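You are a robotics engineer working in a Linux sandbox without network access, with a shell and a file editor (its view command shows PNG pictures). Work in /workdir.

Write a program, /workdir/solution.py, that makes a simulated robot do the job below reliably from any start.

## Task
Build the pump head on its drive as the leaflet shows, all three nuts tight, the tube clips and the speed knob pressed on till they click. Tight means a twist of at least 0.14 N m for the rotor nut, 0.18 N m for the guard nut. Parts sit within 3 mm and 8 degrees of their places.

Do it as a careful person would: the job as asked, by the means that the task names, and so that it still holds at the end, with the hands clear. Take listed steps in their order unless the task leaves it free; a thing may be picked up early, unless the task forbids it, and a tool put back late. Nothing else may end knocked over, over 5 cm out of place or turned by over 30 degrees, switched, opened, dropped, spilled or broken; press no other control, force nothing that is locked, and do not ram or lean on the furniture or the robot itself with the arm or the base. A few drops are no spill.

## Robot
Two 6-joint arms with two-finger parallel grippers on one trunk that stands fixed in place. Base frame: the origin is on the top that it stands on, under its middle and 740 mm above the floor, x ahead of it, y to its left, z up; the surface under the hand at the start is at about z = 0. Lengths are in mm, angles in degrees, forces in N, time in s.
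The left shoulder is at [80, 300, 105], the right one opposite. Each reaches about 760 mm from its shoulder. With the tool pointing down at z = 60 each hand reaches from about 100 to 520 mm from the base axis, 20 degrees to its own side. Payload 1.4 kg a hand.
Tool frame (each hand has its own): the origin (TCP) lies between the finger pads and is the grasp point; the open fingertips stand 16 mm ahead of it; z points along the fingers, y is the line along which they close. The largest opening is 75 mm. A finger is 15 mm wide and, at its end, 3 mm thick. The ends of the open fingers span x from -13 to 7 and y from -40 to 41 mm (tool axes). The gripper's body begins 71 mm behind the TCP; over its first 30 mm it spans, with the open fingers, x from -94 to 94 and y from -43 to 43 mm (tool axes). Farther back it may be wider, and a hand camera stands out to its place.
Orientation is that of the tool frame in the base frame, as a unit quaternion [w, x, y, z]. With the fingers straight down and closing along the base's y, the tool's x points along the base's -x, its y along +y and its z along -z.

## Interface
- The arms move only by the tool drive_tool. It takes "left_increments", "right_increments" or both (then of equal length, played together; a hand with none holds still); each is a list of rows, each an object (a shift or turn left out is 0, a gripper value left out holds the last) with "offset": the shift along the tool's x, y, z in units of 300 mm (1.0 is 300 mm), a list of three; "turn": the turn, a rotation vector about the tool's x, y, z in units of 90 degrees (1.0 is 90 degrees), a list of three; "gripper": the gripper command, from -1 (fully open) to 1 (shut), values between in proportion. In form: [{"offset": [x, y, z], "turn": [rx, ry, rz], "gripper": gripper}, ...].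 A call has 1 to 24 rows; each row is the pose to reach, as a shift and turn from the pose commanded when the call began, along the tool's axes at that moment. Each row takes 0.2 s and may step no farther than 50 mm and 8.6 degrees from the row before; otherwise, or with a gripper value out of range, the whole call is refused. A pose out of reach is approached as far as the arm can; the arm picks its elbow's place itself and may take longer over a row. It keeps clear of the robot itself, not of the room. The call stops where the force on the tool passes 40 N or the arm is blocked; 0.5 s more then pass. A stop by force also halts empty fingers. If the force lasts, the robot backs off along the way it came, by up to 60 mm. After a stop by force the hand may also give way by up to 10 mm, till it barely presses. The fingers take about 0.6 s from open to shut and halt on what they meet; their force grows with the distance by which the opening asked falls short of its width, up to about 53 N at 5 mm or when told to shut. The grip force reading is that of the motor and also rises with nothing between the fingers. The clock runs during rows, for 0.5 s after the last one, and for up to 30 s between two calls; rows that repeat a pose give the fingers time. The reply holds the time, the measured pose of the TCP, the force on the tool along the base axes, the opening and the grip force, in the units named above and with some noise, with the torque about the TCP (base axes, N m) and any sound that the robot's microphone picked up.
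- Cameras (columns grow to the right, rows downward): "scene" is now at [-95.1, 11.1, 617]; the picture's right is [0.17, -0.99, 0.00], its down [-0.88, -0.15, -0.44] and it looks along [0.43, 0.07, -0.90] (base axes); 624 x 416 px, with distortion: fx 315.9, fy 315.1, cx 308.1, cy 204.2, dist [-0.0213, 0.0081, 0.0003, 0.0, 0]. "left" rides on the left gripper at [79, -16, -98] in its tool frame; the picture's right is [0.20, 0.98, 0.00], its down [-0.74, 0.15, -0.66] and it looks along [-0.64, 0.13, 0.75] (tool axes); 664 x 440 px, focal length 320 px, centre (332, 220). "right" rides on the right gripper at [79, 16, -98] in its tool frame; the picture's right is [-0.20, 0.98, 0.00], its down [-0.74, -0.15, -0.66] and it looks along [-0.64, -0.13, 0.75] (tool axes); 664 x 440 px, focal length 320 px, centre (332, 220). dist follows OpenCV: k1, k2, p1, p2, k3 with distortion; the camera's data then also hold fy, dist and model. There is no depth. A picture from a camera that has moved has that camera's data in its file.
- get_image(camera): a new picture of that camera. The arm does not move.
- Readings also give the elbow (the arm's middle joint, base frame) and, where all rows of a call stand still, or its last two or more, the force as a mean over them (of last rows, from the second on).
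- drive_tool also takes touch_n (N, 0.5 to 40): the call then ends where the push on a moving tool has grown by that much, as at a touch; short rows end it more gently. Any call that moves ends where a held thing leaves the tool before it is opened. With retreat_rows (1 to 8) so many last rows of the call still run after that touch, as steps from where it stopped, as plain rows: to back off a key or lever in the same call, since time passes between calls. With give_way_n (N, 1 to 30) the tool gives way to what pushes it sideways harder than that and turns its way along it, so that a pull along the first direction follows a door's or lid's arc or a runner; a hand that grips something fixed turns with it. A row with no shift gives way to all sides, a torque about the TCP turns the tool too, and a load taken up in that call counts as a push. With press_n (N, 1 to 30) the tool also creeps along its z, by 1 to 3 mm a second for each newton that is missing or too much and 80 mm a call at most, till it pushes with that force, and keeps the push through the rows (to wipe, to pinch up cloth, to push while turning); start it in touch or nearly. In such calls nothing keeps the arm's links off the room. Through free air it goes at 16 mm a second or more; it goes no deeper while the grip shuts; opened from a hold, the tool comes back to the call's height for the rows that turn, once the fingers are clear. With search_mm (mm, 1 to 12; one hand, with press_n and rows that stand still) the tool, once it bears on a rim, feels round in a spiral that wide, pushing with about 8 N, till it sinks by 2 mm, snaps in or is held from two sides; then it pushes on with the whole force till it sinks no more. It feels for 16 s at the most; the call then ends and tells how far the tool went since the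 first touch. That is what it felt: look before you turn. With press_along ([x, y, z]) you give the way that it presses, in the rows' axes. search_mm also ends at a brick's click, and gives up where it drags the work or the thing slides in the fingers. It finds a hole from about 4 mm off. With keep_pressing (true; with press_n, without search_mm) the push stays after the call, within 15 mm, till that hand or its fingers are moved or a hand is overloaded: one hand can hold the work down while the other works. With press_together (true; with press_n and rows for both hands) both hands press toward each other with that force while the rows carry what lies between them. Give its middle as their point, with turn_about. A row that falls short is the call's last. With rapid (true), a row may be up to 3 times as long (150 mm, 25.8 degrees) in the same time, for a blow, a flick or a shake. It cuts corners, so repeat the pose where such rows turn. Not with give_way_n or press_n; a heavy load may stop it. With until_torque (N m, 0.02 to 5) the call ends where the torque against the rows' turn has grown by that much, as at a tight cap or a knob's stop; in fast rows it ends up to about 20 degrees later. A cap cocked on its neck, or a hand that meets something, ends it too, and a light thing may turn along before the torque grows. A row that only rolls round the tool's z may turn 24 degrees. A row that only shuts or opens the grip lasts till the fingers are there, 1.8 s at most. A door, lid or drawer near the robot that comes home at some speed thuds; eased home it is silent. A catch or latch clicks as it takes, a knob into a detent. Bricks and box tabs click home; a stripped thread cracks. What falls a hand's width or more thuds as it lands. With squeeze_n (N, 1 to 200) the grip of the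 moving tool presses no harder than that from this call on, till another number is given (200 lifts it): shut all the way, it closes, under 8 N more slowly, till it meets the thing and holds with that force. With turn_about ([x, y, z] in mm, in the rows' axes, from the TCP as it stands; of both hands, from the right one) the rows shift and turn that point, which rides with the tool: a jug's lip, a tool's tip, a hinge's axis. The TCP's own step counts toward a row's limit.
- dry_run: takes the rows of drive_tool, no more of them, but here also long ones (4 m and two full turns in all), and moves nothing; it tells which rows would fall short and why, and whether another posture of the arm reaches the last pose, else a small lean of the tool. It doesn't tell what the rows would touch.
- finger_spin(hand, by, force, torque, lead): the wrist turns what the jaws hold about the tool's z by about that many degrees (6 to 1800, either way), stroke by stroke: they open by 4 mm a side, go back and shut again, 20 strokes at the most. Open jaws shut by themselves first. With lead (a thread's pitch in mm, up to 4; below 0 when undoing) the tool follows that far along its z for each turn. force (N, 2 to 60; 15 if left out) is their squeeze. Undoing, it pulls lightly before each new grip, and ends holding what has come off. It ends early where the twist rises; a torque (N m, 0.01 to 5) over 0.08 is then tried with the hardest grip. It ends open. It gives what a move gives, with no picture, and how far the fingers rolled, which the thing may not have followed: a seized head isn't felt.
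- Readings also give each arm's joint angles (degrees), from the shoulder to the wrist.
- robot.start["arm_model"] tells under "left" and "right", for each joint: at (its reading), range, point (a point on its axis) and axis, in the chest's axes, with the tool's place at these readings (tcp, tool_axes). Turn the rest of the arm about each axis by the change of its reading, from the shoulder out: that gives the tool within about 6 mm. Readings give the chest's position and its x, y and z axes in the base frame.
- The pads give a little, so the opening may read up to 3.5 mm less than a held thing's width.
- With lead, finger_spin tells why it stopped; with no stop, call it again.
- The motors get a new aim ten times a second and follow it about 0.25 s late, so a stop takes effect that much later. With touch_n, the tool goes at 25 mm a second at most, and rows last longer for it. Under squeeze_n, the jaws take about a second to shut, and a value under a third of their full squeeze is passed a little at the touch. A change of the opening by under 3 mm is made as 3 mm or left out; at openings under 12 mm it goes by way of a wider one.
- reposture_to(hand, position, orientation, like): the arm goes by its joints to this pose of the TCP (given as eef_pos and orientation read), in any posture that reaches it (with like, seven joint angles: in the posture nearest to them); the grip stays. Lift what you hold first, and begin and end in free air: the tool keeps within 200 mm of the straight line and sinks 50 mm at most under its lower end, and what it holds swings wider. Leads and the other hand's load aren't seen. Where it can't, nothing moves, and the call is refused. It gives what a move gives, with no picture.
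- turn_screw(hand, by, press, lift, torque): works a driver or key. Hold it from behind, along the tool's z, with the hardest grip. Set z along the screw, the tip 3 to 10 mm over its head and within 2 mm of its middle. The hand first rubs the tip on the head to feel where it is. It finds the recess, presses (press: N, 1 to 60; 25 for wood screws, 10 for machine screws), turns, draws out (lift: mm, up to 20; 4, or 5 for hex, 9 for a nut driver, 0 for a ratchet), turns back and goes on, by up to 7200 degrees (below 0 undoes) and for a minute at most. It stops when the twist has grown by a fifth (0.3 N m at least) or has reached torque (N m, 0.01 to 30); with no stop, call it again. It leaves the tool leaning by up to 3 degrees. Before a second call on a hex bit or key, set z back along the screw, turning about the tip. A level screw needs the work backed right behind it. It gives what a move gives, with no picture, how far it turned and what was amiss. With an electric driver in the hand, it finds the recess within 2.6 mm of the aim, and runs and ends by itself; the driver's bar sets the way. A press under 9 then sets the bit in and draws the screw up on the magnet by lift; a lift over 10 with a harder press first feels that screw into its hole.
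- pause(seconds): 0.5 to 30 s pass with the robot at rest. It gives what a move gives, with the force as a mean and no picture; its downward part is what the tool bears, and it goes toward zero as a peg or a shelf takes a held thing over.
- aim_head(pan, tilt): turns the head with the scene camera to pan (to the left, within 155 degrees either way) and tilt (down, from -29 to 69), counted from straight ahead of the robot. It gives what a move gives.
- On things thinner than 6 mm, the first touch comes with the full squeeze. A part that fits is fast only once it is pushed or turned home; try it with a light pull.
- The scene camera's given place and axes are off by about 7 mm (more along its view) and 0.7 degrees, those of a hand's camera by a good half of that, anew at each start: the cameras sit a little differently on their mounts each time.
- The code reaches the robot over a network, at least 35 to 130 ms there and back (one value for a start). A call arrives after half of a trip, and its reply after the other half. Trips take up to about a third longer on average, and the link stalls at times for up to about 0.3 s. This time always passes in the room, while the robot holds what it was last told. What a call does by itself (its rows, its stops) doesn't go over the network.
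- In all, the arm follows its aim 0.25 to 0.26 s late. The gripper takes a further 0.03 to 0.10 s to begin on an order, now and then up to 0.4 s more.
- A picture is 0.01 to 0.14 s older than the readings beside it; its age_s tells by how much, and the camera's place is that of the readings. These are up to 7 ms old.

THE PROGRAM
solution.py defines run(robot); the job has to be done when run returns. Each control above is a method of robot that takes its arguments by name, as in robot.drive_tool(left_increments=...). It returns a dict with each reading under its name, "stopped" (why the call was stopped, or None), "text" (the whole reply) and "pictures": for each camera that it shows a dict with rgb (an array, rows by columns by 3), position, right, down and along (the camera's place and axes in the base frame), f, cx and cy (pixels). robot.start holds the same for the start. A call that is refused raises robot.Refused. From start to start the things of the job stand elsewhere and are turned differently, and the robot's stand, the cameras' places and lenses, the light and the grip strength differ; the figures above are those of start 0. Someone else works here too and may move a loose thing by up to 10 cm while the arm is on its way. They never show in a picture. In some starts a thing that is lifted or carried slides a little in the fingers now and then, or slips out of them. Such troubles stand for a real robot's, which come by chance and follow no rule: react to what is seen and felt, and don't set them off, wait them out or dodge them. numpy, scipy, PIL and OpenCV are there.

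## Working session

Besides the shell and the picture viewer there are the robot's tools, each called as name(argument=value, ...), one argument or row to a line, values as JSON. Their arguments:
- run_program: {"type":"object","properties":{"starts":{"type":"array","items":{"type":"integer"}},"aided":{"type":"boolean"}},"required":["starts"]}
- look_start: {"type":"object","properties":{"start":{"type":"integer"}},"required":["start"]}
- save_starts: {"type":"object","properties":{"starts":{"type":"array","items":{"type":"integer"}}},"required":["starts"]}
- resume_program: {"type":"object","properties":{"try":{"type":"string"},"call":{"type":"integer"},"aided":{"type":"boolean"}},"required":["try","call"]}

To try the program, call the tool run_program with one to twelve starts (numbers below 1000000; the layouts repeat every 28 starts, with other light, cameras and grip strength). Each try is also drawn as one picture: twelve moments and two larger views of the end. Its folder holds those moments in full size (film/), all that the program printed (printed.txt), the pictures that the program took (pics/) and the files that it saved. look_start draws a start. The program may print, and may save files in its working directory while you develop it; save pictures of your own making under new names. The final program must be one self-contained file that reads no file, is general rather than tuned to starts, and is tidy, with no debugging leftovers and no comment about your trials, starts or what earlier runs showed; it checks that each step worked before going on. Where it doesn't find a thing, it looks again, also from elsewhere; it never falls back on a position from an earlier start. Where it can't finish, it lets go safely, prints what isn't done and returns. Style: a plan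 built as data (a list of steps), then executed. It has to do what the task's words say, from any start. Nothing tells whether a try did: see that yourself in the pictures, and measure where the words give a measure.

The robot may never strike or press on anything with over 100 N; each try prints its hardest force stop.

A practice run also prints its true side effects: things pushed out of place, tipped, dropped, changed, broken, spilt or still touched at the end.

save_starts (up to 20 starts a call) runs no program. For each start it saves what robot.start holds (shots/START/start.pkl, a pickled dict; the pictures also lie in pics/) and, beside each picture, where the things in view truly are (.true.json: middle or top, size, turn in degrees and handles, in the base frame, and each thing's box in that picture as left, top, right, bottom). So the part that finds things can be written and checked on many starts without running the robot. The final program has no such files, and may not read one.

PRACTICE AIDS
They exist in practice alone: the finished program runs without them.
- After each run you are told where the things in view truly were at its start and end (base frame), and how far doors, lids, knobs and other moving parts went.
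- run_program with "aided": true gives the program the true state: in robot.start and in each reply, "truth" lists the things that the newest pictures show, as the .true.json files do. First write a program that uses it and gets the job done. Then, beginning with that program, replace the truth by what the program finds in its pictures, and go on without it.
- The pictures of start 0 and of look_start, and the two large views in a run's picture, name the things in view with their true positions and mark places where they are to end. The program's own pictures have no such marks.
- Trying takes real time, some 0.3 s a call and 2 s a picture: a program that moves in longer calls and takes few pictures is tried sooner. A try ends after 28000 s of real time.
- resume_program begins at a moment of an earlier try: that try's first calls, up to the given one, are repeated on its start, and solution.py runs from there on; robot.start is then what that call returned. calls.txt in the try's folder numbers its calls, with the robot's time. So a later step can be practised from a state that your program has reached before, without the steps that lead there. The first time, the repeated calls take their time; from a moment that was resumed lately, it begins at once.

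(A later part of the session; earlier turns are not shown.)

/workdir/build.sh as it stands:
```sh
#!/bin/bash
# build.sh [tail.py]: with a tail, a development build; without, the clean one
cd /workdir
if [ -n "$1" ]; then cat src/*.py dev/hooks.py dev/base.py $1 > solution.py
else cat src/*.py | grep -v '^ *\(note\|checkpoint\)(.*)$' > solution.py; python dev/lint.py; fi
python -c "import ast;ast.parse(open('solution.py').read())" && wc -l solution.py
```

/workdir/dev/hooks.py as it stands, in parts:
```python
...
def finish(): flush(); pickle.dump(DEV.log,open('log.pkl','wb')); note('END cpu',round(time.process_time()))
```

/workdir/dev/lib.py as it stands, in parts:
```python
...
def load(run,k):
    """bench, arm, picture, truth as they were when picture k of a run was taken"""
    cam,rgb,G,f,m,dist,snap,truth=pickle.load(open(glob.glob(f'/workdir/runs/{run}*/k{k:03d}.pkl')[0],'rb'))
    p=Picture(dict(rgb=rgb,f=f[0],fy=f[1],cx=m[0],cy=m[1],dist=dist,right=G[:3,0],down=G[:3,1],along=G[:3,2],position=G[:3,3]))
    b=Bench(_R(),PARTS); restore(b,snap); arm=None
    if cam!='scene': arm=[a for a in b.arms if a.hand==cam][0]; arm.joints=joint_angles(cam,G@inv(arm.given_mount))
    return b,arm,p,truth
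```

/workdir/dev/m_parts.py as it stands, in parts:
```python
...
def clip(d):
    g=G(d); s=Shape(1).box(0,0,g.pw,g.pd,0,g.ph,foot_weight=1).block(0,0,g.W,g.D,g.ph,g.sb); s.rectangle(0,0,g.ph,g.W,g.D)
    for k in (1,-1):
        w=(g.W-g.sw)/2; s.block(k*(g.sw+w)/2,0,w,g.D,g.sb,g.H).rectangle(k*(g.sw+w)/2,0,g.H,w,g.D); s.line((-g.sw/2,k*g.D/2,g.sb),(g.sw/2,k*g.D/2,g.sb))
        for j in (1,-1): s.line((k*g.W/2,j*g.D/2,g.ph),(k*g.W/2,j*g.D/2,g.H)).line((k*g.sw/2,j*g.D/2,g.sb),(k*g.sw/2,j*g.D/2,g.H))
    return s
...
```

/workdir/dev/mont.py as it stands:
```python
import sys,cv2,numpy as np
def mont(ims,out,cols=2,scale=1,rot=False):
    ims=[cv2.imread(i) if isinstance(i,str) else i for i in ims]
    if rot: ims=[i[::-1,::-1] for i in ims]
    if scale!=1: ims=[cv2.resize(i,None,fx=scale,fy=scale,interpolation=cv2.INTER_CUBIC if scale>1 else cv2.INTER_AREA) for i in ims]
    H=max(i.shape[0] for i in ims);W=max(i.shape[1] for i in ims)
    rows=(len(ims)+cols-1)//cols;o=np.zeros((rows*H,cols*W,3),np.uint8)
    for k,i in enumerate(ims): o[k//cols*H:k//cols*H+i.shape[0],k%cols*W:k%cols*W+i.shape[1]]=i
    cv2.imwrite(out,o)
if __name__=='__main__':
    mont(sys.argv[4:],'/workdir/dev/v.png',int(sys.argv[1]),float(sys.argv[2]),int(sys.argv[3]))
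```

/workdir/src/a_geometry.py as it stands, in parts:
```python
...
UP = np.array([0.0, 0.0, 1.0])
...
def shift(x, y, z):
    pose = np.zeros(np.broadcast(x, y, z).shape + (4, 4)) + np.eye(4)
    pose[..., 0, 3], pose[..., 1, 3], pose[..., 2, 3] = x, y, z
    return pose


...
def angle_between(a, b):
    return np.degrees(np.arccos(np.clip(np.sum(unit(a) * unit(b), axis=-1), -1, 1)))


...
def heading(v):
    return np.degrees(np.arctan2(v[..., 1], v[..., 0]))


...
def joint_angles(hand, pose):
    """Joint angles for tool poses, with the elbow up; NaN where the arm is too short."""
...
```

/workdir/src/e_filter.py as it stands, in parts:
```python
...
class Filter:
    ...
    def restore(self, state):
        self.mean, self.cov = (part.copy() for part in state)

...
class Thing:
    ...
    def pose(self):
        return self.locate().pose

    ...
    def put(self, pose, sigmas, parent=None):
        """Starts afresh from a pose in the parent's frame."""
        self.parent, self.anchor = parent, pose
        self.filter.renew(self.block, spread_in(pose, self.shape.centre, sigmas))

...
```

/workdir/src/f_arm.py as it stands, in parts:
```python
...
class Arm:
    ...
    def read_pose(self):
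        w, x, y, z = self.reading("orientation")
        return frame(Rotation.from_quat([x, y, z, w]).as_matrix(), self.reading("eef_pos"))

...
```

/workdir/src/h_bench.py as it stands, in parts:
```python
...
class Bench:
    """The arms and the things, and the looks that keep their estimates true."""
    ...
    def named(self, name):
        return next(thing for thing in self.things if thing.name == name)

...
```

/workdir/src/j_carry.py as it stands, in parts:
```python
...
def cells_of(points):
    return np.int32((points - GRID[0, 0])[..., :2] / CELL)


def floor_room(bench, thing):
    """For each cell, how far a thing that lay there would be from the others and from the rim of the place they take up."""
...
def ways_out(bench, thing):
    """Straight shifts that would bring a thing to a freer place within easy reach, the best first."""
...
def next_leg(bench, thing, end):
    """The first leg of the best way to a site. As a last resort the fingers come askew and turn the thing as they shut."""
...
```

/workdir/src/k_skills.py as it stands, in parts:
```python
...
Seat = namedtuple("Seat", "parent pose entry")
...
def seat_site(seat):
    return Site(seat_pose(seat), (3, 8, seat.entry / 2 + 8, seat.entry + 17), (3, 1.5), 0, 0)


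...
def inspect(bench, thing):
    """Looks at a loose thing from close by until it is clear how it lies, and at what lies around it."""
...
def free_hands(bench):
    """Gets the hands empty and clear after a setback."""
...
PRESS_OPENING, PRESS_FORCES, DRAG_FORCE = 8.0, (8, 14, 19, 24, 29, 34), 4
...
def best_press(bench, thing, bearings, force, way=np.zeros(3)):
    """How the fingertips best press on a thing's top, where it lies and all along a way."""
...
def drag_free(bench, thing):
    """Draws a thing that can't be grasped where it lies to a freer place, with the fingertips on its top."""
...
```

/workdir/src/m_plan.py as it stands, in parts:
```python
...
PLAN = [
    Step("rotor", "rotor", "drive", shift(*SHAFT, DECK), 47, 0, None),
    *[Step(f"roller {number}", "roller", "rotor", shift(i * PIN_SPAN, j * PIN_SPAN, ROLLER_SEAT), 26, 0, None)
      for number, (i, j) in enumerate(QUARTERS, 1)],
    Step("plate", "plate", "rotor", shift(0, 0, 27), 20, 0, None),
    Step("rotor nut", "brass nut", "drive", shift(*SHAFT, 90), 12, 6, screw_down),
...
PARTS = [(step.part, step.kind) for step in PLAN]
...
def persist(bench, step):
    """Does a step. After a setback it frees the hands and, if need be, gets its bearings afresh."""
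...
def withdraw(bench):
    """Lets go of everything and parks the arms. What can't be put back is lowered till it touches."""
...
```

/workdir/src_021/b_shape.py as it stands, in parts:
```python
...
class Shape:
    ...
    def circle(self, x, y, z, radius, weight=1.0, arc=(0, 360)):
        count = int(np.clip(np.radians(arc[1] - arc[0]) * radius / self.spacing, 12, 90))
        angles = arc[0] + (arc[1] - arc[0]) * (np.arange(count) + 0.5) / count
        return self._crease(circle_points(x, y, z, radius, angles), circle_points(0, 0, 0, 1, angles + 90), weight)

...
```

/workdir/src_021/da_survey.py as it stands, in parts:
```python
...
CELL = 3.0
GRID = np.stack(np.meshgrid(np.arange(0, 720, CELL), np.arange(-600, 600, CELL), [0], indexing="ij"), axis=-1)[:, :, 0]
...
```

```bash
cd /workdir && ./build.sh dev/x6.py && cat dev/x6.py dev/t_synth.py dev/lib.py dev/hooks.py dev/base.py; ls runs/023_start384 | head -30
```

```text
2896 solution.py
SPECIAL=()
LIMIT=3500
# shuffled layouts through the planner: t_synth.py first last
from world import *
import lib; lib.note=lambda *a:None
ALL=[(t,n) for n in range(28) if n!=7 for t in W[n]['T'] if t['name'] in N and t['name'] not in('pump drive','rotor guard')]
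def footprint(th): return cv2.convexHull(np.float32(apply(th.pose,th.shape.corners)[:,:2]))
def overlap(a,b,m):
    c=a.mean(0); return cv2.intersectConvexConvex(np.float32(a+(a-c)/norm(a-c,axis=-1,keepdims=True)*m),b)[0]>0
def synth(seed):
    rng=np.random.default_rng(seed); n=int(rng.choice([i for i in range(28) if i!=7])); b=world(n)
    keep=[t for t in b.things if t.name in FIXTURES+('guard',)]
    b.drive.put(shift(*rng.normal(size=2)*(6,15),0)@b.drive.pose@rot_z(rng.normal()*6+180*(rng.random()<.15)),np.ones(6))
    prints=[footprint(t) for t in keep if t.known and t.name!='board']+[cv2.convexHull(np.float32(h[:,:2])) for h in ROBOT.hulls]
    board=footprint(b.board) if b.board.known else None
    for th in b.things:
        if th in keep: continue
        while True:
            t,_=ALL[rng.integers(len(ALL))]
            if (t['size'][0]<45)!=th.small or (th.name=='track')!=(t['name']=='tube track'): continue
            r=th.kind.rests; 
            rest=r[0] if len(r)==1 else r[rng.choice(2)] if 'clip' in th.name and rng.random()<.9 else r[0] if rng.random()<.8 else r[rng.integers(min(len(r),4))]
            th.put(shift(*(np.array(t['centre'][:2])+rng.normal(size=2)*20),0)@rot_z(rng.uniform(0,360))@resting(th.shape,rest.turn),np.ones(6)); th.seen_close=True
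            f=footprint(th)
            if not any(overlap(f,p,10) for p in prints) and not (board is not None and overlap(f,board,8)): break
        prints.append(f)
    return n,b
def trial(seed,verbose=False):
    n,b=synth(seed); out=[]
    for s in PLAN:
        t=b.named(s.part); seat=seat_of(b,s); end=seat_site(seat); P0=t.pose; legs=0; bad=None
        for _ in range(6):
            if not any(b.viewpoints(a,t.outposts,150+1.2*t.shape.radius,v,[],[t]) for v in VIEWS for a in b.arms): bad='noview'; break
            leg=next_leg(b,t,end)
            if leg is None: bad='nograsp'; break
            legs+=1
            if leg.take.cost>40 or leg.put.cost>40: out.append(f'({s.part} tight {leg.take.cost:.0f}/{leg.put.cost:.0f})')
            if leg.site is end: break
            t.put(leg.site.pose,np.ones(6))
        else: bad='endless'
        if bad: out.append(f'{s.part.upper()} {bad} leg{legs} at {apply(P0,t.shape.centre).round().tolist()} tilt{angle_between(P0[:3,2],UP):.0f}')
        mount(b,s)
        try:
            if s.finish is press_home: best_press(b,t)
            if s.finish is screw_down: 
                w=best_sweep(b,t,seat)
                if len(w.bearings)<6: out.append(f'({s.part} sweep {len(w.bearings)})')
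        except Setback as e: out.append(str(e).upper())
    print(seed,'lay',n,'drive',b.drive.pose[:2,3].round().tolist(),round(heading(b.drive.pose[:3,0])),*out,flush=True)
if __name__=='__main__':
    for seed in range(int(sys.argv[1]),int(sys.argv[2])): trial(seed)
import glob,sys,pickle,json,time,os
sys.path.insert(0,'/workdir/dev')
for _f in sorted(glob.glob('/workdir/src/*.py')): exec(compile(open(_f).read(),_f,'exec'))
from mont import mont
np.set_printoptions(precision=2,suppress=True,linewidth=170)
NONE=np.zeros((0,FACES,4))
def draw(p,items,size=420,pad=14,flip=True):
    """items: (shape,pose,blockers)"""
    U=[p.outline(*it).pixels for it in items]; uv=np.concatenate(U)
    if not len(uv): uv=np.array([[0,0],p.size])
    lo=np.maximum(uv.min(0)-pad,0).astype(int);hi=np.minimum(uv.max(0)+pad,p.size).astype(int); s=size/(hi-lo).max()
    im=cv2.resize((255*(p.rgb[lo[1]:hi[1],lo[0]:hi[0],::-1]/255)**.8).astype('u1'),None,fx=s,fy=s,interpolation=cv2.INTER_CUBIC)
    for u,c in zip(U,itertools.cycle([(0,255,0),(255,0,255),(0,255,255),(255,255,0)])):
        for q in (u-lo+.5)*s-.5: cv2.circle(im,tuple((q*16).astype(int)),12,c,-1,cv2.LINE_AA,4)
    return np.ascontiguousarray(im[::-1,::-1] if flip else im)
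def label(im,t): cv2.putText(im,t,(3,16),0,.5,(0,0,255),2); return im
class _R:
    class Refused(Exception): pass
    def __init__(s,n=1): s.start=pickle.load(open(f'/workdir/shots/{n}/start.pkl','rb'))
def _hooks():
    s=open('/workdir/dev/hooks.py').read(); exec(s[s.index('def snapshot'):s.index('_tm=')],globals())
_hooks()
def load(run,k):
    """bench, arm, picture, truth as they were when picture k of a run was taken"""
    cam,rgb,G,f,m,dist,snap,truth=pickle.load(open(glob.glob(f'/workdir/runs/{run}*/k{k:03d}.pkl')[0],'rb'))
    p=Picture(dict(rgb=rgb,f=f[0],fy=f[1],cx=m[0],cy=m[1],dist=dist,right=G[:3,0],down=G[:3,1],along=G[:3,2],position=G[:3,3]))
    b=Bench(_R(),PARTS); restore(b,snap); arm=None
    if cam!='scene': arm=[a for a in b.arms if a.hand==cam][0]; arm.joints=joint_angles(cam,G@inv(arm.given_mount))
    return b,arm,p,truth
# development hooks, exec'd after the program's source
import pickle,time,os,sys,traceback
sys.path.insert(0,'/workdir/dev')
from mont import mont
np.set_printoptions(precision=2,suppress=True,linewidth=200)
DEV=type('D',(),dict(n=0,t=0,pic=0,truth=[],items=[],log=[],cur=None,bench=None,calls=0))
def note(*a):
    with open('notes.txt','a') as f: print(f'[{DEV.calls} t{DEV.t:.0f} p{DEV.pic}]',*a,file=f)
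_call=Link.call
def call(self,name,**k):
    r=_call(self,name,**k); DEV.calls+=1
    if 'time' in r: DEV.t=r['time']
    if DEV.t>LIMIT: raise KeyboardInterrupt('dev time limit')
    if r.get('truth'): DEV.truth=r['truth']
    DEV.log.append((name,k,{a:b for a,b in r.items() if a!='pictures'}))
    odd={a:b for a,b in r.items() if not any(a.endswith(e) for e in ('eef_pos','orientation','force','torque','opening','angles','elbow','z of','text','time','pictures','truth','tilt','chest position','chest axes','so far')) and b}
    if odd and name!='dry_run': note('REPLY',name,odd)
    return r
Link.call=call
def flush():
    p=DEV.cur
    if p is None: return
    im=cv2.resize((255*(p.rgb[:,:,::-1]/255)**.8).astype('u1'),None,fx=2,fy=2,interpolation=cv2.INTER_CUBIC)
    for uv,c in zip(DEV.items,itertools.cycle([(0,255,0),(255,0,255),(0,255,255),(255,255,0)])):
        for q in uv*2+.5: cv2.circle(im,tuple((q*16).astype(int)),11,c,-1,cv2.LINE_AA,4)
    cv2.imwrite(f'o{DEV.pic:03d}.jpg',im if p.size[0]==624 else im[::-1,::-1],[1,88]); DEV.items=[]; DEV.cur=None
_pic=Link.picture
def picture(self,camera):
    flush(); p=_pic(self,camera); DEV.pic+=1; DEV.cur=p
    if DEV.bench is not None: pickle.dump((camera,p.rgb.astype('u1'),p.given_pose,p.focal,p.middle,p.distortion,snapshot(DEV.bench),DEV.truth),open(f'k{DEV.pic:03d}.pkl','wb')) if os.environ.get('KEEP','1')=='1' else 0
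    return p
Link.picture=picture
def snapshot(b):
    f=b.filter; u=f.used; ref=lambda p: None if p is None else (p.hand if isinstance(p,Arm) else b.things.index(p))
    return dict(mean=f.mean[:u].copy(),cov=f.cov[:u,:u].astype('f8'),readings={k:v for k,v in b.link.readings.items() if k not in('pictures','truth')},stand=b.stand,
      arms=[{**{k:getattr(a,k) for k in('given_mount','command','lag','joints','barred','taken_at')},'held':ref(a.held),'grasp':a.grasp and tuple(a.grasp)} for a in b.arms],
      things=[(ref(t.parent),{k:v for k,v in vars(t).items() if k not in('filter','name','kind','shape','parent','block','shunned','chances','sightings')}) for t in b.things])
def restore(b,s):
    u=len(s['mean']); b.filter.mean[:u]=s['mean']; b.filter.cov[:u,:u]=s['cov']; b.stand=s['stand']
    de=lambda p: None if p is None else ([a for a in b.arms if a.hand==p][0] if isinstance(p,str) else b.things[p])
    for t,(p,d) in zip(b.things,s['things']): vars(t).update(d); t.parent=de(p)
    for a,d in zip(b.arms,s['arms']): vars(a).update(d); a.held=de(d['held']); a.grasp=d['grasp'] and Grasp(*d['grasp'])
    b.link.readings={**b.link.readings,**s['readings']}
_tm=Filter.take_match
def take_match(self,relation,match,floor):
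    c=getattr(DEV,'centre',np.zeros(3)); DEV.last=(match,to_twist(shift(*-c)@inv(relation().pose)@match.pose@shift(*c))); _tm(self,relation,match,floor)
Filter.take_match=take_match
def show(bench,shot,thing):
    if thing.known: DEV.items.append(shot.picture.outline(thing.shape,inv(shot.camera().pose)@thing.pose,bench.blockers(shot,thing.shape,thing.pose,[thing])).pixels)
_see=Bench.see
def see(self,shot,thing,*a,**k):
    DEV.last=None; DEV.centre=thing.shape.centre; r=_see(self,shot,thing,*a,**k)
    if r is not None: show(self,shot,thing); note('   see',shot.arm.hand[0] if shot.arm else 'h',thing.name,r,*((round(DEV.last[0].quality,2),round(DEV.last[0].share,2),DEV.last[1].round(1)) if DEV.last else ()))
    return r
Bench.see=see
_st=Bench.see_twice
def st(self,shots,thing):
    a=thing.within_parent().pose@shift(*thing.shape.centre); r=_st(self,shots,thing); show(self,shots[1],thing); note('   moved',to_twist(inv(a)@thing.within_parent().pose@shift(*thing.shape.centre)).round(1)); return r
Bench.see_twice=st
_id=Bench.identify; _bg=Bench.best_guess; _lc=TopView.shows_colour
def bg(self,*a): r=_bg(self,*a); DEV.q=getattr(DEV,'q',[])+[r[0] and (a[1].name,round(float(r[0].quality),2),round(float(r[0].weakest),2),round(float(r[0].share),2),a[0].picture.hole_agreement(a[1].shape,r[0].pose))]; DEV.col=None; return r
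def lc(self,*a): DEV.col=_lc(self,*a); return DEV.col
Bench.best_guess=bg; TopView.shows_colour=lc
def identify(self,shot,thing,*a,**k):
    DEV.q=[]; r=_id(self,shot,thing,*a,**k); show(self,shot,thing); note('   identify',thing.name,r,DEV.q,DEV.col,*((thing.centre.round(1),'tilt',angle_between(thing.pose[:3,2],UP).round()) if thing.known else ())); return r
Bench.identify=identify
_se=Bench.search
def search(self,shot):
    m=[t for t in self.things if not t.known]; r=_se(self,shot)
    for t in m: show(self,shot,t)
    note('   search',' '.join(f'{t.name}:'+(f'{t.centre[0]:.0f},{t.centre[1]:.0f}' if t.known else 'MISSING') for t in m)); return r
Bench.search=search
_init=Bench.__init__
def init(self,*a): _init(self,*a); DEV.bench=self
Bench.__init__=init
def checkpoint(name): pickle.dump((DEV.calls,DEV.pic,snapshot(DEV.bench)),open(f'cp_{name}.pkl','wb')); note('CHECKPOINT',name,DEV.calls,'cpu',round(time.process_time()))
def finish(): flush(); pickle.dump(DEV.log,open('log.pkl','wb')); note('END cpu',round(time.process_time()))
NAMES={'pump drive':'drive','pump rotor':'rotor','rotor plate':'plate','roller':'roller','rotor nut':'brass nut','guard nut':'black nut','tube track':'track','rotor guard':'guard','speed knob':'knob','blue tube clip':'blue clip','red tube clip':'red clip','peg board':'board'}
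START=int(os.getcwd().split('start')[-1]) if 'start' in os.getcwd() else -1
def judge(b,T,things=None):
    out=[]
    for t in things or b.things:
        tr=[x for x in T if NAMES.get(x['name']) and KINDS[NAMES[x['name']]] is t.kind]
        if not t.known: out.append(t.name.replace(' ','')+':-')
        elif tr:
            e=min(norm(t.centre[:2]-x['centre'][:2]) for x in tr); y=wrap(heading(t.pose[:3,0])-tr[0]['yaw'],t.kind.rests[0].period or 1) if t.shape.radius>25 else 0
            if e>18 or abs(y)>12: out.append(f"{t.name.replace(' ','').upper()}:{t.centre[0]:.0f},{t.centre[1]:.0f}y{y:.0f}")
        elif t.name in FIXTURES: out.append(f'{t.name}({t.pose[0,3]:.0f},{t.pose[1,3]:.0f},{heading(t.pose[:3,0]):.0f})')
    return ' '.join(out)
def tname(n): return [(t['centre'],t['yaw'],t['tilt']) for t in DEV.truth if t['name']==n]
def begin(bench):
    get_bearings(bench); note('JUDGE',judge(bench,DEV.truth)); checkpoint('cal')
def state(tag,arm,home):
    note(tag,to_twist(inv(home)@(arm.held.pose if arm.held else arm.pose)),'F',arm.reading('force'),'M',arm.reading('wrist_torque'),'dq',arm.aim-arm.joints,'o',arm.opening)
real_run=run
def run(robot):
    try:
        if START in SPECIAL: bench=Bench(robot,PARTS); main(bench,bench.named,bench.drive)
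        else: real_run(robot)
    except BaseException: note(traceback.format_exc()); print(traceback.format_exc()[-200:])
    finally:
        import resource; note('RSS',resource.getrusage(0).ru_maxrss//1024); checkpoint('end'); finish()
calls.txt
cp_0.pkl
cp_1.pkl
cp_10.pkl
cp_11.pkl
cp_12.pkl
cp_13.pkl
cp_2.pkl
cp_3.pkl
cp_4.pkl
cp_5.pkl
cp_6.pkl
cp_7.pkl
cp_8.pkl
cp_9.pkl
cp_end.pkl
film
film.png
k001.pkl
k002.pkl
k003.pkl
k004.pkl
k005.pkl
k006.pkl
k007.pkl
k008.pkl
k009.pkl
k010.pkl
k011.pkl
k012.pkl
```

```bash
cd /workdir/dev && python - <<'E'
import re
s=open('t_synth.py').read()
s=s.replace("if s.finish is press_home: best_press(b,t)","""if s.finish is press_home:
                across=(-30,-15,0,15,30,150,165,180,195,210) if 'clip' in t.name else range(0,360,15)
                c=best_press(b,t,heading(t.pose[:3,1])+np.array(across),34).cost
                if c>30: out.append(f'(press {t.name} {c:.0f})')""")
open('t_synth.py','w').write(s)
E
cat > t_drag.py <<'E'
from lib import *
import lib; 
note=print
b,arm,p,truth=load(sys.argv[1],int(sys.argv[2]))
t=b.named(sys.argv[3]); print(t.centre, [(x['name'],x['centre']) for x in truth if 'clip' in x['name']])
t0=time.time()
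W=ways_out(b,t); print(len(W),time.time()-t0)
for w in W[:12]:
    pr=best_press(b,t,np.arange(0,360,15),DRAG_FORCE,w); print(w,pr.cost,pr.arm.hand,pr.bearing,pr.tilt,round(time.time()-t0,1))
E
python t_drag.py 023_start384 177 'blue clip'; (time python t_synth.py 0 4) 2>&1 | tail; grep -n "no grasp\|SETBACK" ../runs/023_start384/notes.txt | head -20
```

```text
[468.48 -75.27   7.56] [('blue tube clip', [461.0, -73.0, 8.0]), ('red tube clip', [232.0, -265.0, 8.0])]
12 0.016862154006958008
[  9.06 -33.81   0.  ] 3.944257951469569 right 90 20 0.6
[ -0. -35.   0.] 3.851995788336915 right 30 10 1.1
[ 17.5  -30.31   0.  ] 3.9444358855482258 right 90 20 1.7
[ -0. -70.   0.] 4.388028528590487 right 30 10 2.5
[ 9.06 33.81  0.  ] 5.31250699748756 right 90 20 3.0
[  -0. -110.    0.] 4.648123752701367 right 30 10 4.0
[ 18.12 -67.61   0.  ] 4.584088985072387 right 90 20 4.9
[ 0. 35.  0.] 8.30056523874928 right 285 -10 5.5
[17.5  30.31  0.  ] 4.334174275566376 right 75 20 6.1
[ 0. 70.  0.] 22.245888697788665 right 105 40 7.0
[  0. 110.   0.] 102.50268416155754 left 255 50 8.1
[18.12 67.61  0.  ] 10.55371404597675 right 90 30 9.0
0 lay 23 drive [375.0, -111.0] -92 PLATE nograsp leg0 at [336.0, 505.0, 4.0] tilt0
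1 lay 13 drive [360.0, -45.0] 85
2 lay 23 drive [373.0, -127.0] -108
3 lay 22 drive [361.0, 80.0] 103

real	5m24.591s
user	4m0.658s
sys	0m55.002s
111:[135 t190 p35] SETBACK the roller 2 has slipped out of the fingers 
306:[370 t557 p96] SETBACK the roller 4 was not found 
565:[718 t1090 p171] SETBACK the fingers have not closed on the blue clip 
586:[738 t1117 p177] SETBACK no grasp brings the blue clip to its seat 
591:[742 t1150 p178] SETBACK no grasp brings the blue clip to its seat 
629:[780 t1234 p189] SETBACK no grasp brings the blue clip to its seat 
634:[784 t1266 p190] SETBACK no grasp brings the blue clip to its seat 
639:[788 t1299 p191] SETBACK no grasp brings the blue clip to its seat 
```

```bash
cd /workdir/dev && cat > t_drag.py <<'E'
from lib import *
import lib; 
note=print
b,arm,p,truth=load(sys.argv[1],int(sys.argv[2]))
t=b.named(sys.argv[3]); print(t.centre, [(x['name'],x['centre']) for x in truth if 'clip' in x['name']])
R=floor_room(b,t)
im=np.uint8(np.clip(R*3+60,0,255)); im=cv2.cvtColor(im,8); c=cells_of(t.centre); cv2.circle(im,(int(c[1]),int(c[0])),2,(0,0,255),-1)
cv2.imwrite('v.png',cv2.resize(im[::-1,::-1],None,fx=2,fy=2))
print(CELL,GRID.shape)
P=t.pose; end=seat_site(Seat(b.drive,PLAN[8].pose,PLAN[8].entry))
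for w in ways_out(b,t)[:7]:
    t.put(shift(*w)@P,np.ones(6)); t0=time.time(); leg=next_leg(b,t,end); print(w,R[tuple(cells_of(t.centre))],leg is not None,round(time.time()-t0,1))
E
python t_drag.py 023_start384 177 'blue clip'
```

```text
[468.48 -75.27   7.56] [('blue tube clip', [461.0, -73.0, 8.0]), ('red tube clip', [232.0, -265.0, 8.0])]
3.0 (240, 400, 3)Traceback (most recent call last):
  File "/workdir/dev/t_drag.py", line 12, in <module>
    t.put(shift(*w)@P,np.ones(6)); t0=time.time(); leg=next_leg(b,t,end); print(w,R[tuple(cells_of(t.centre))],leg is not None,round(time.time()-t0,1))
                                                       ~~~~~~~~^^^^^^^^^
  File "/workdir/src/j_carry.py", line 193, in next_leg
    note("cost", np.round(best[0]))
    ^^^^
NameError: name 'note' is not defined. Did you mean: 'None'?
```

View /workdir/dev/v.png

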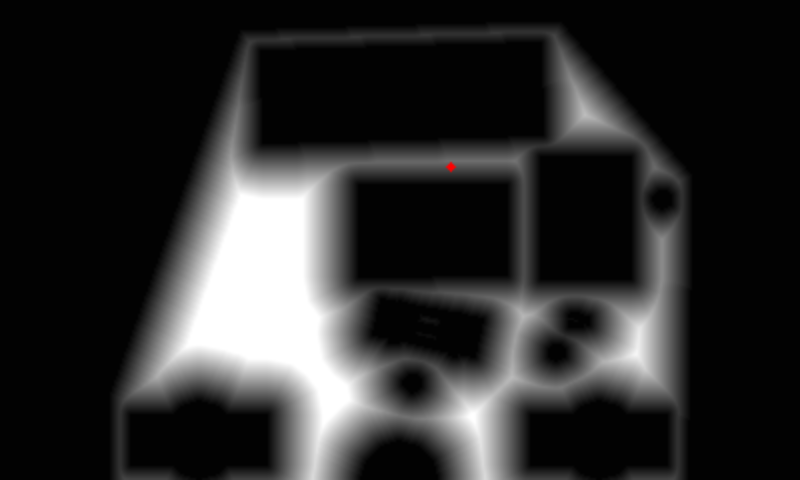

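```bash
cd /workdir/dev && sed -i 's/^note=print/lib.note=lambda *a:None/' t_drag.py && sed -i 's/\[:7\]/[:12]/' t_drag.py && python t_drag.py 023_start384 177 'blue clip'; sed -n 565,700p ../runs/023_start384/notes.txt | grep -v "  see\|miss\|sink" | cut -c1-220 | head -60
```

```text
[468.48 -75.27   7.56] [('blue tube clip', [461.0, -73.0, 8.0]), ('red tube clip', [232.0, -265.0, 8.0])]
3.0 (240, 400, 3)
[  9.06 -33.81   0.  ] 16.773065767002787 True 1.5
[ -0. -35.   0.] 7.773065767002787 True 0.9
[ 17.5  -30.31   0.  ] 10.773065767002787 True 0.3
[ -0. -70.   0.] 7.773065767002787 True 0.6
[ 9.06 33.81  0.  ] 13.773065767002787 True 3.8
[  -0. -110.    0.] 7.773065767002787 True 0.5
[ 18.12 -67.61   0.  ] 7.773065767002787 True 0.3
[ 0. 35.  0.] 7.773065767002787 True 40.1
[17.5  30.31  0.  ] 7.773065767002787 True 0.5
[ 0. 70.  0.] 7.773065767002787 False 139.7
[  0. 110.   0.] 7.773065767002787 True 3.4
[18.12 67.61  0.  ] 4.773065767002787 True 0.8
[718 t1090 p171] SETBACK the fingers have not closed on the blue clip 
[722 t1093 p172]    identify blue clip False [('blue clip', 0.53, 0.11, 0.54, 0)] None [ 478.1 -146.1    7.6] tilt 91.0
[725 t1097 p173]    identify blue clip None [('blue clip', 0.5, 0.39, 1.0, 0)] True [ 478.1 -146.1    7.6] tilt 91.0
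[728 t1101 p174]    identify blue clip False [('blue clip', 0.16, 0.01, 0.78, 0)] None [ 478.1 -146.1    7.6] tilt 91.0
[732 t1108 p175]    search blue clip:MISSING guard nut 1:145,-19
[735 t1115 p176]    search blue clip:468,-75
[738 t1117 p177]    identify blue clip True [('blue clip', 0.75, 0.66, 1.0, 0)] True [468.7 -76.9   7.6] tilt 90.0
[738 t1117 p177] cost inf
[738 t1117 p177] SETBACK no grasp brings the blue clip to its seat 
[742 t1150 p178]    identify blue clip True [('blue clip', 0.75, 0.65, 1.0, 0)] True [468.9 -77.1   7.6] tilt 90.0
[742 t1150 p178] cost inf
[742 t1150 p178] SETBACK no grasp brings the blue clip to its seat 
[748 t1188 p179]    search guard nut 1:145,-19
[777 t1227 p188]    search guard nut 1:145,-19
[780 t1234 p189]    identify blue clip True [('blue clip', 0.75, 0.66, 1.0, 0)] True [468.7 -77.2   7.7] tilt 90.0
[780 t1234 p189] cost inf
[780 t1234 p189] SETBACK no grasp brings the blue clip to its seat 
[784 t1266 p190]    identify blue clip True [('blue clip', 0.74, 0.65, 1.0, 0)] True [468.6 -77.4   7.7] tilt 90.0
[784 t1266 p190] cost inf
[784 t1266 p190] SETBACK no grasp brings the blue clip to its seat 
[788 t1299 p191]    identify blue clip True [('blue clip', 0.73, 0.62, 1.0, 0)] True [468.6 -77.5   7.6] tilt 90.0
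[788 t1299 p191] cost inf
[788 t1299 p191] SETBACK no grasp brings the blue clip to its seat 
[792 t1331 p192]    identify blue clip True [('blue clip', 0.75, 0.66, 1.0, 0)] True [468.6 -77.6   7.8] tilt 90.0
[792 t1331 p192] cost 220.0
[792 t1331 p192] leg right (20, (0, 0, 20), 100, 8) 20 9.0 0 [136.55  80.1    7.65]
[799 t1369 p193] closed in [-0.57  0.51 -0.69  0.06 -0.26  0.07] [2.5, 1.8, 0.5]
[807 t1382 p194] set down [ 0.34 -1.02  0.7   0.03  0.    0.2 ] [-0.2, 0.6, 1.2]
[812 t1386 p195]    identify blue clip True [('blue clip', 0.72, 0.67, 1.0, 0)] True [143.3  93.    7.5] tilt 90.0
[812 t1386 p195]    identify guard nut 1 None [None, None] None [145.2 -19.    8. ] tilt 0.0
[812 t1386 p195] cost 48.0
[812 t1386 p195] leg left (20, (0, 0, 20), 65, 4) 0 7 0 [321.75   3.84  56.31]
[823 t1403 p196] closed in [ 1.94  0.89  0.22 -0.01  0.28  0.25] [-1.4, 1.1, -0.5]
[835 t1421 p199]    twice blue clip [0.61 0.57 0.57 0.57 0.57]
[835 t1421 p199]    moved [-0.1  0.8  0.   0.   0.  -0. ]
[841 t1430 p201]    twice blue clip [0.59 0.57 0.57 0.57 0.57]
[841 t1430 p201]    moved [-0.  0. -0. -0.  0. -0.]
[845 t1435 p203]    twice blue clip [0.61 0.57 0.57 0.57 0.57]
[845 t1435 p203]    moved [ 0.   0.  -0.   0.1  0.  -0. ]
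[846 t1438 p203] down 0 [ 0.34 -0.99 -6.97  0.1   0.07 -0.27] [-0.4, 1.6, 1.0]
[852 t1446 p204] misfit blue clip [0.14 2.06 0.59]
[852 t1446 p204] press with right 30 10 3.1
[867 t1465 p206] closed in [-1.13 -1.89 -0.8  -0.04 -0.38  0.23] [1.7, 1.4, 4.8]
[868 t1467 p206] pressed 8 [ 1.51 -1.08  0.17  0.04 -0.35 -0.35] [0.8, 0.4, 7.5] []
[869 t1469 p206] pressed 14 [ 1.75 -1.31 -0.86 -0.24 -0.18 -0.37] [-0.2, 0.0, 13.0] []
[870 t1470 p206] REPLY drive_tool {'heard': 'snap'}
[870 t1470 p206] pressed 19 [ 1.49 -1.05 -2.46 -0.23 -0.17 -0.51] [1.5, 0.8, 19.6] ['snap']
[873 t1473 p207] misfit blue clip [0.26 1.08 0.51]
[873 t1473 p207] CHECKPOINT 5 873 cpu 862
[876 t1476 p208]    identify red clip True [('red clip', 0.77, 0.63, 1.0, 0)] True [ 241.1 -269.5    7.6] tilt 90.0
[876 t1476 p208] cost 48.0
[876 t1476 p208] leg right (20, (0, 0, 20), 65, 4) 0 7 0 [322.07 -48.32  56.3 ]
[885 t1489 p209] closed in [ 1.23 -0.66 -0.09  0.44 -0.05  0.52] [-0.3, -0.6, 0.5]
[897 t1508 p212]    twice red clip [0.58 0.54 0.55 0.54 0.55]
[897 t1508 p212]    moved [-0.  -0.2 -0.1  0.1 -0.1  0.1]
```

```bash
cd /workdir && sed -n '736,740p' runs/023_start384/calls.txt | cut -c1-150 && cat > dev/x7.py <<'E'
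SPECIAL=()
LIMIT=3500
def run(robot):
    class R:
        start=pickle.load(open('/workdir/shots/1/start.pkl','rb'))
    bench=Bench(R(),PARTS)
    restore(bench,pickle.load(open('/workdir/runs/023_start384/k177.pkl','rb'))[6])
    bench.link.robot,bench.link.readings=robot,robot.start
    for a in bench.arms: a.joints=joint_angles(a.hand,a.read_pose())
    try:
        for step in PLAN[8:9]: print(step.part,persist(bench,step))
        withdraw(bench)
    except BaseException: note(traceback.format_exc()); print(traceback.format_exc()[-300:])
    finally: finish()
E
./build.sh dev/x7.py
```

```text
736 1116.2 s dry_run
737 1117.4 s drive_tool
738 1117.6 s get_image
739 1148.6 s drive_tool
740 1149.0 s dry_run
2908 solution.py
```

resume_program(
  try="023_start384",
  call=738,
  aided=true,
)

```text
start 384: the program ran to its end; ended at 1326 s after 105 calls; force stops 0; side effects: none; picture: runs/024_start384/film.png
truly, at the start (base frame, mm): pump drive middle [366.0, -46.0, 57.0], turned -90.0 degrees; pump rotor middle [315.0, 207.0, 17.0], turned -178.0 degrees; rotor plate middle [421.0, 125.0, 4.0], turned -94.0 degrees; tube track middle [378.0, 330.0, 19.0], turned -30.0 degrees; rotor guard middle [221.0, -39.0, 14.0], turned -102.0 degrees; roller middle [258.0, -252.0, 10.0], turned -98.0 degrees; roller middle [256.0, 87.0, 9.0], turned 15.0 degrees; roller middle [541.0, -295.0, 9.0], turned 20.0 degrees; roller middle [231.0, -337.0, 9.0], turned -119.0 degrees; rotor nut middle [173.0, -156.0, 8.0], turned -11.0 degrees; guard nut middle [139.0, -16.0, 8.0], turned -127.0 degrees; guard nut middle [413.0, -389.0, 8.0], turned -174.0 degrees; blue tube clip middle [470.0, -141.0, 8.0], turned 94.0 degrees; red tube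 clip middle [232.0, -265.0, 8.0], turned 177.0 degrees; speed knob middle [184.0, -232.0, 10.0], turned 97.0 degrees; peg board middle [385.0, -275.0, 11.0], turned -90.0 degrees
truly, at the end (base frame, mm): pump drive middle [366.0, -46.0, 57.0], turned -90.0 degrees; pump rotor middle [375.0, -18.0, 72.0], turned -92.0 degrees; rotor plate middle [375.0, -18.0, 86.0], turned -2.0 degrees; tube track middle [384.0, -18.0, 74.0], turned -90.0 degrees; rotor guard middle [221.0, -39.0, 14.0], turned -102.0 degrees; roller middle [357.0, -35.0, 72.0], turned 66.0 degrees; roller middle [359.0, 0.0, 72.0], turned 171.0 degrees; rotor nut middle [376.0, -18.0, 99.0], turned -57.0 degrees; guard nut middle [139.0, -16.0, 8.0], turned -127.0 degrees; guard nut middle [413.0, -389.0, 8.0], turned -174.0 degrees; blue tube clip middle [313.0, 8.0, 72.0], turned 90.0 degrees; red tube clip middle [232.0, -265.0, 8.0], turned 177.0 degrees; speed knob middle [184.0, -232.0, 10.0], turned 97.0 degrees; collection tube middle [309.0, -465.0, 42.0], turned -90.0 degrees; collection tube middle [347.0, -465.0, 42.0], turned -90.0 degrees; collection tube middle [385.0, -465.0, 42.0], turned -90.0 degrees
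blue clip: the fingers came down on something near the blue clip
blue clip True
```

```bash
cd /workdir && grep -v "  see\|miss\|sink" runs/024_start384/notes.txt | cut -c1-200 | head -50
```

```text
[3 t1119 p1]    identify blue clip None [('blue clip', 0.72, 0.58, 1.0, 0)] True [468.5 -75.3   7.6] tilt 0.0
[8 t1130 p2]    identify blue clip True [('blue clip', 0.77, 0.67, 0.99, 0)] True [469.4 -76.8   7.7] tilt 91.0
[8 t1130 p2] cost 234.0
[8 t1130 p2] leg right (20, (0, 0, 20), 105, 8) 40 13.0 0 [187.55 113.1    7.65]
[18 t1173 p3] closed in [-4.   -1.22 -2.4   0.01 -1.04  0.54] [-0.9, -0.1, 3.6]
[18 t1173 p3] SETBACK the fingers came down on something near the blue clip 
[22 t1178 p4]    identify blue clip True [('blue clip', 0.76, 0.64, 1.0, 0)] True [469.  -77.2   7.7] tilt 91.0
[22 t1178 p4] cost 236.0
[22 t1178 p4] leg right (20, (0, 0, 20), 105, 8) 40 13.0 0 [187.55 113.1    7.65]
[31 t1217 p5] closed in [-4.35 -0.63 -1.79  0.2  -1.36  0.4 ] [0.1, -0.2, 3.5]
[39 t1231 p6] set down [-0.31 -0.   -0.42  0.15  0.19  0.21] [-0.1, 1.6, 1.0]
[44 t1235 p7]    identify blue clip True [('blue clip', 0.76, 0.7, 1.0, 0)] True [196.  126.7   8.3] tilt 90.0
[44 t1235 p7] cost 47.0
[44 t1235 p7] leg left (20, (0, 0, 20), 60, 4) 0 7 0 [321.47   3.67  56.3 ]
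[57 t1256 p8] closed in [-0.2   0.88 -0.41 -0.11  0.09  0.05] [-0.1, 0.2, 0.6]
[69 t1274 p11]    twice blue clip [0.63 0.61 0.61 0.6  0.62]
[69 t1274 p11]    moved [ 0.  -0.3 -0.3 -0.1 -0.1 -0.1]
[75 t1283 p13]    twice blue clip [0.62 0.59 0.61 0.59 0.61]
[75 t1283 p13]    moved [ 0.   0.  -0.1 -0.1 -0.  -0.1]
[76 t1286 p13] down 0 [ 0.2   0.37 -6.77  0.05  0.   -0.04] [-1.4, -0.3, 1.5]
[82 t1294 p14] misfit blue clip [0.05 1.7  0.59]
[82 t1294 p14] press with right 30 10 3.1
[94 t1311 p15] closed in [-0.92 -0.03 -1.72  0.05 -0.38  0.23] [0.9, 0.5, 3.7]
[95 t1313 p15] pressed 8 [ 0.59  0.13  0.66  0.28 -0.32 -0.12] [-0.5, -0.4, 6.3] []
[96 t1314 p15] pressed 14 [ 0.64  0.21 -0.26 -0.03 -0.04 -0.13] [0.1, -0.7, 12.7] []
[97 t1316 p15] REPLY drive_tool {'heard': 'snap'}
[97 t1316 p15] pressed 19 [ 0.58 -0.23 -1.94 -0.11 -0.18 -0.15] [-0.7, -1.3, 15.8] ['snap']
[100 t1319 p16] misfit blue clip [0.12 0.93 0.35]
[105 t1326 p16] END cpu 242
```

```bash
cd /workdir && python - <<'E'
s=open('dev/x7.py').read()
s=s.replace("        for step in PLAN[8:9]: print(step.part,persist(bench,step))\n","""        for name in ('blue clip','knob','red clip'):
            t=bench.named(name)
            try:
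                inspect(bench,t); c=t.centre; drag_free(bench,t); g=t.centre; inspect(bench,t); print(name,c,g,t.centre,angle_between(t.pose[:3,2],UP).round())
            except Setback as e: print(name,e); free_hands(bench)
""")
open('dev/x7.py','w').write(s)
E
./build.sh dev/x7.py
```

```text
2912 solution.py
```

resume_program(
  try="023_start384",
  call=738,
  aided=true,
)

```text
start 384: the program ran to its end; ended at 1249 s after 73 calls; force stops 0; side effects: none; picture: runs/025_start384/film.png
truly, at the start (base frame, mm): pump drive middle [366.0, -46.0, 57.0], turned -90.0 degrees; pump rotor middle [315.0, 207.0, 17.0], turned -178.0 degrees; rotor plate middle [421.0, 125.0, 4.0], turned -94.0 degrees; tube track middle [378.0, 330.0, 19.0], turned -30.0 degrees; rotor guard middle [221.0, -39.0, 14.0], turned -102.0 degrees; roller middle [258.0, -252.0, 10.0], turned -98.0 degrees; roller middle [256.0, 87.0, 9.0], turned 15.0 degrees; roller middle [541.0, -295.0, 9.0], turned 20.0 degrees; roller middle [231.0, -337.0, 9.0], turned -119.0 degrees; rotor nut middle [173.0, -156.0, 8.0], turned -11.0 degrees; guard nut middle [139.0, -16.0, 8.0], turned -127.0 degrees; guard nut middle [413.0, -389.0, 8.0], turned -174.0 degrees; blue tube clip middle [470.0, -141.0, 8.0], turned 94.0 degrees; red tube clip middle [232.0, -265.0, 8.0], turned 177.0 degrees; speed knob middle [184.0, -232.0, 10.0], turned 97.0 degrees; peg board middle [385.0, -275.0, 11.0], turned -90.0 degrees
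truly, at the end (base frame, mm): pump drive middle [366.0, -46.0, 57.0], turned -90.0 degrees; pump rotor middle [375.0, -18.0, 72.0], turned -92.0 degrees; rotor plate middle [375.0, -18.0, 86.0], turned -2.0 degrees; tube track middle [384.0, -19.0, 74.0], turned -90.0 degrees; rotor guard middle [221.0, -39.0, 14.0], turned -102.0 degrees; roller middle [393.0, -37.0, 72.0], turned 36.0 degrees; roller middle [357.0, -35.0, 72.0], turned 66.0 degrees; roller middle [359.0, 0.0, 72.0], turned 171.0 degrees; roller middle [394.0, -1.0, 72.0], turned 22.0 degrees; rotor nut middle [376.0, -18.0, 99.0], turned -57.0 degrees; guard nut middle [139.0, -16.0, 8.0], turned -127.0 degrees; guard nut middle [413.0, -389.0, 8.0], turned -174.0 degrees; blue tube clip middle [470.0, -100.0, 8.0], turned 77.0 degrees; red tube clip middle [222.0, -290.0, 8.0], turned 176.0 degrees; speed knob middle [214.0, -201.0, 10.0], turned 96.0 degrees; collection tube middle [309.0, -465.0, 42.0], turned -90.0 degrees
blue clip [469.42 -76.82   7.65] [ 477.78 -104.99    7.75] [ 477.74 -103.01    7.69] 90.0
knob [ 191.58 -236.22   10.24] [ 220.56 -201.92    9.73] [ 221.78 -204.92    9.67] 0.0
red clip [ 238.85 -269.42    7.65] [ 229.49 -295.32    7.63] [ 229.61 -294.02    7.67] 91.0
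```

```bash
cd /workdir && grep -v "  see\|miss\|sink" runs/025_start384/notes.txt | cut -c1-200 | head -50
```

```text
[3 t1119 p1]    identify blue clip None [('blue clip', 0.72, 0.6, 1.0, 0)] True [468.5 -75.3   7.6] tilt 0.0
[8 t1129 p2]    identify blue clip True [('blue clip', 0.77, 0.64, 0.99, 0)] True [469.4 -76.8   7.7] tilt 90.0
[8 t1129 p2] drag [  9.06 -33.81   0.  ]
[8 t1129 p2] press with right 285 0 3.9
[22 t1156 p3] closed in [ 0.41 -0.48 -0.93 -0.26  0.13  0.13] [1.9, 0.7, 4.1]
[28 t1165 p4]    identify blue clip True [('blue clip', 0.69, 0.67, 0.87, 0)] True [ 477.7 -103.     7.7] tilt 90.0
[31 t1169 p5]    identify knob True [('guard nut 1', 0.56, 0.52, 1.0, -1), ('knob', 0.84, 0.79, 1.0, 1)] True [ 191.6 -236.2   10.2] tilt 0.0
[31 t1169 p5] drag [49.5 49.5  0. ]
[31 t1169 p5] press with right 75 10 1.9
[41 t1194 p6] closed in [-0.18 -0.37 -0.9  -0.06 -0.01  0.07] [0.0, 0.3, 4.2]
[47 t1203 p7]    identify knob True [('guard nut 1', 0.52, 0.43, 1.0, -1), ('knob', 0.74, 0.63, 1.0, 1)] True [ 221.8 -204.9    9.7] tilt 0.0
[50 t1206 p8]    identify red clip True [('red clip', 0.69, 0.62, 1.0, 0)] True [ 238.8 -269.4    7.6] tilt 90.0
[50 t1206 p8] drag [-17.5  -30.31   0.  ]
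[50 t1206 p8] press with right 270 0 1.7
[62 t1236 p9] closed in [ 0.33 -0.31 -1.25  0.06 -0.01 -0.1 ] [-0.7, -1.3, 4.9]
[68 t1242 p10]    identify red clip True [('red clip', 0.69, 0.63, 1.0, 0)] True [ 229.6 -294.     7.7] tilt 91.0
[73 t1249 p10] END cpu 39
```

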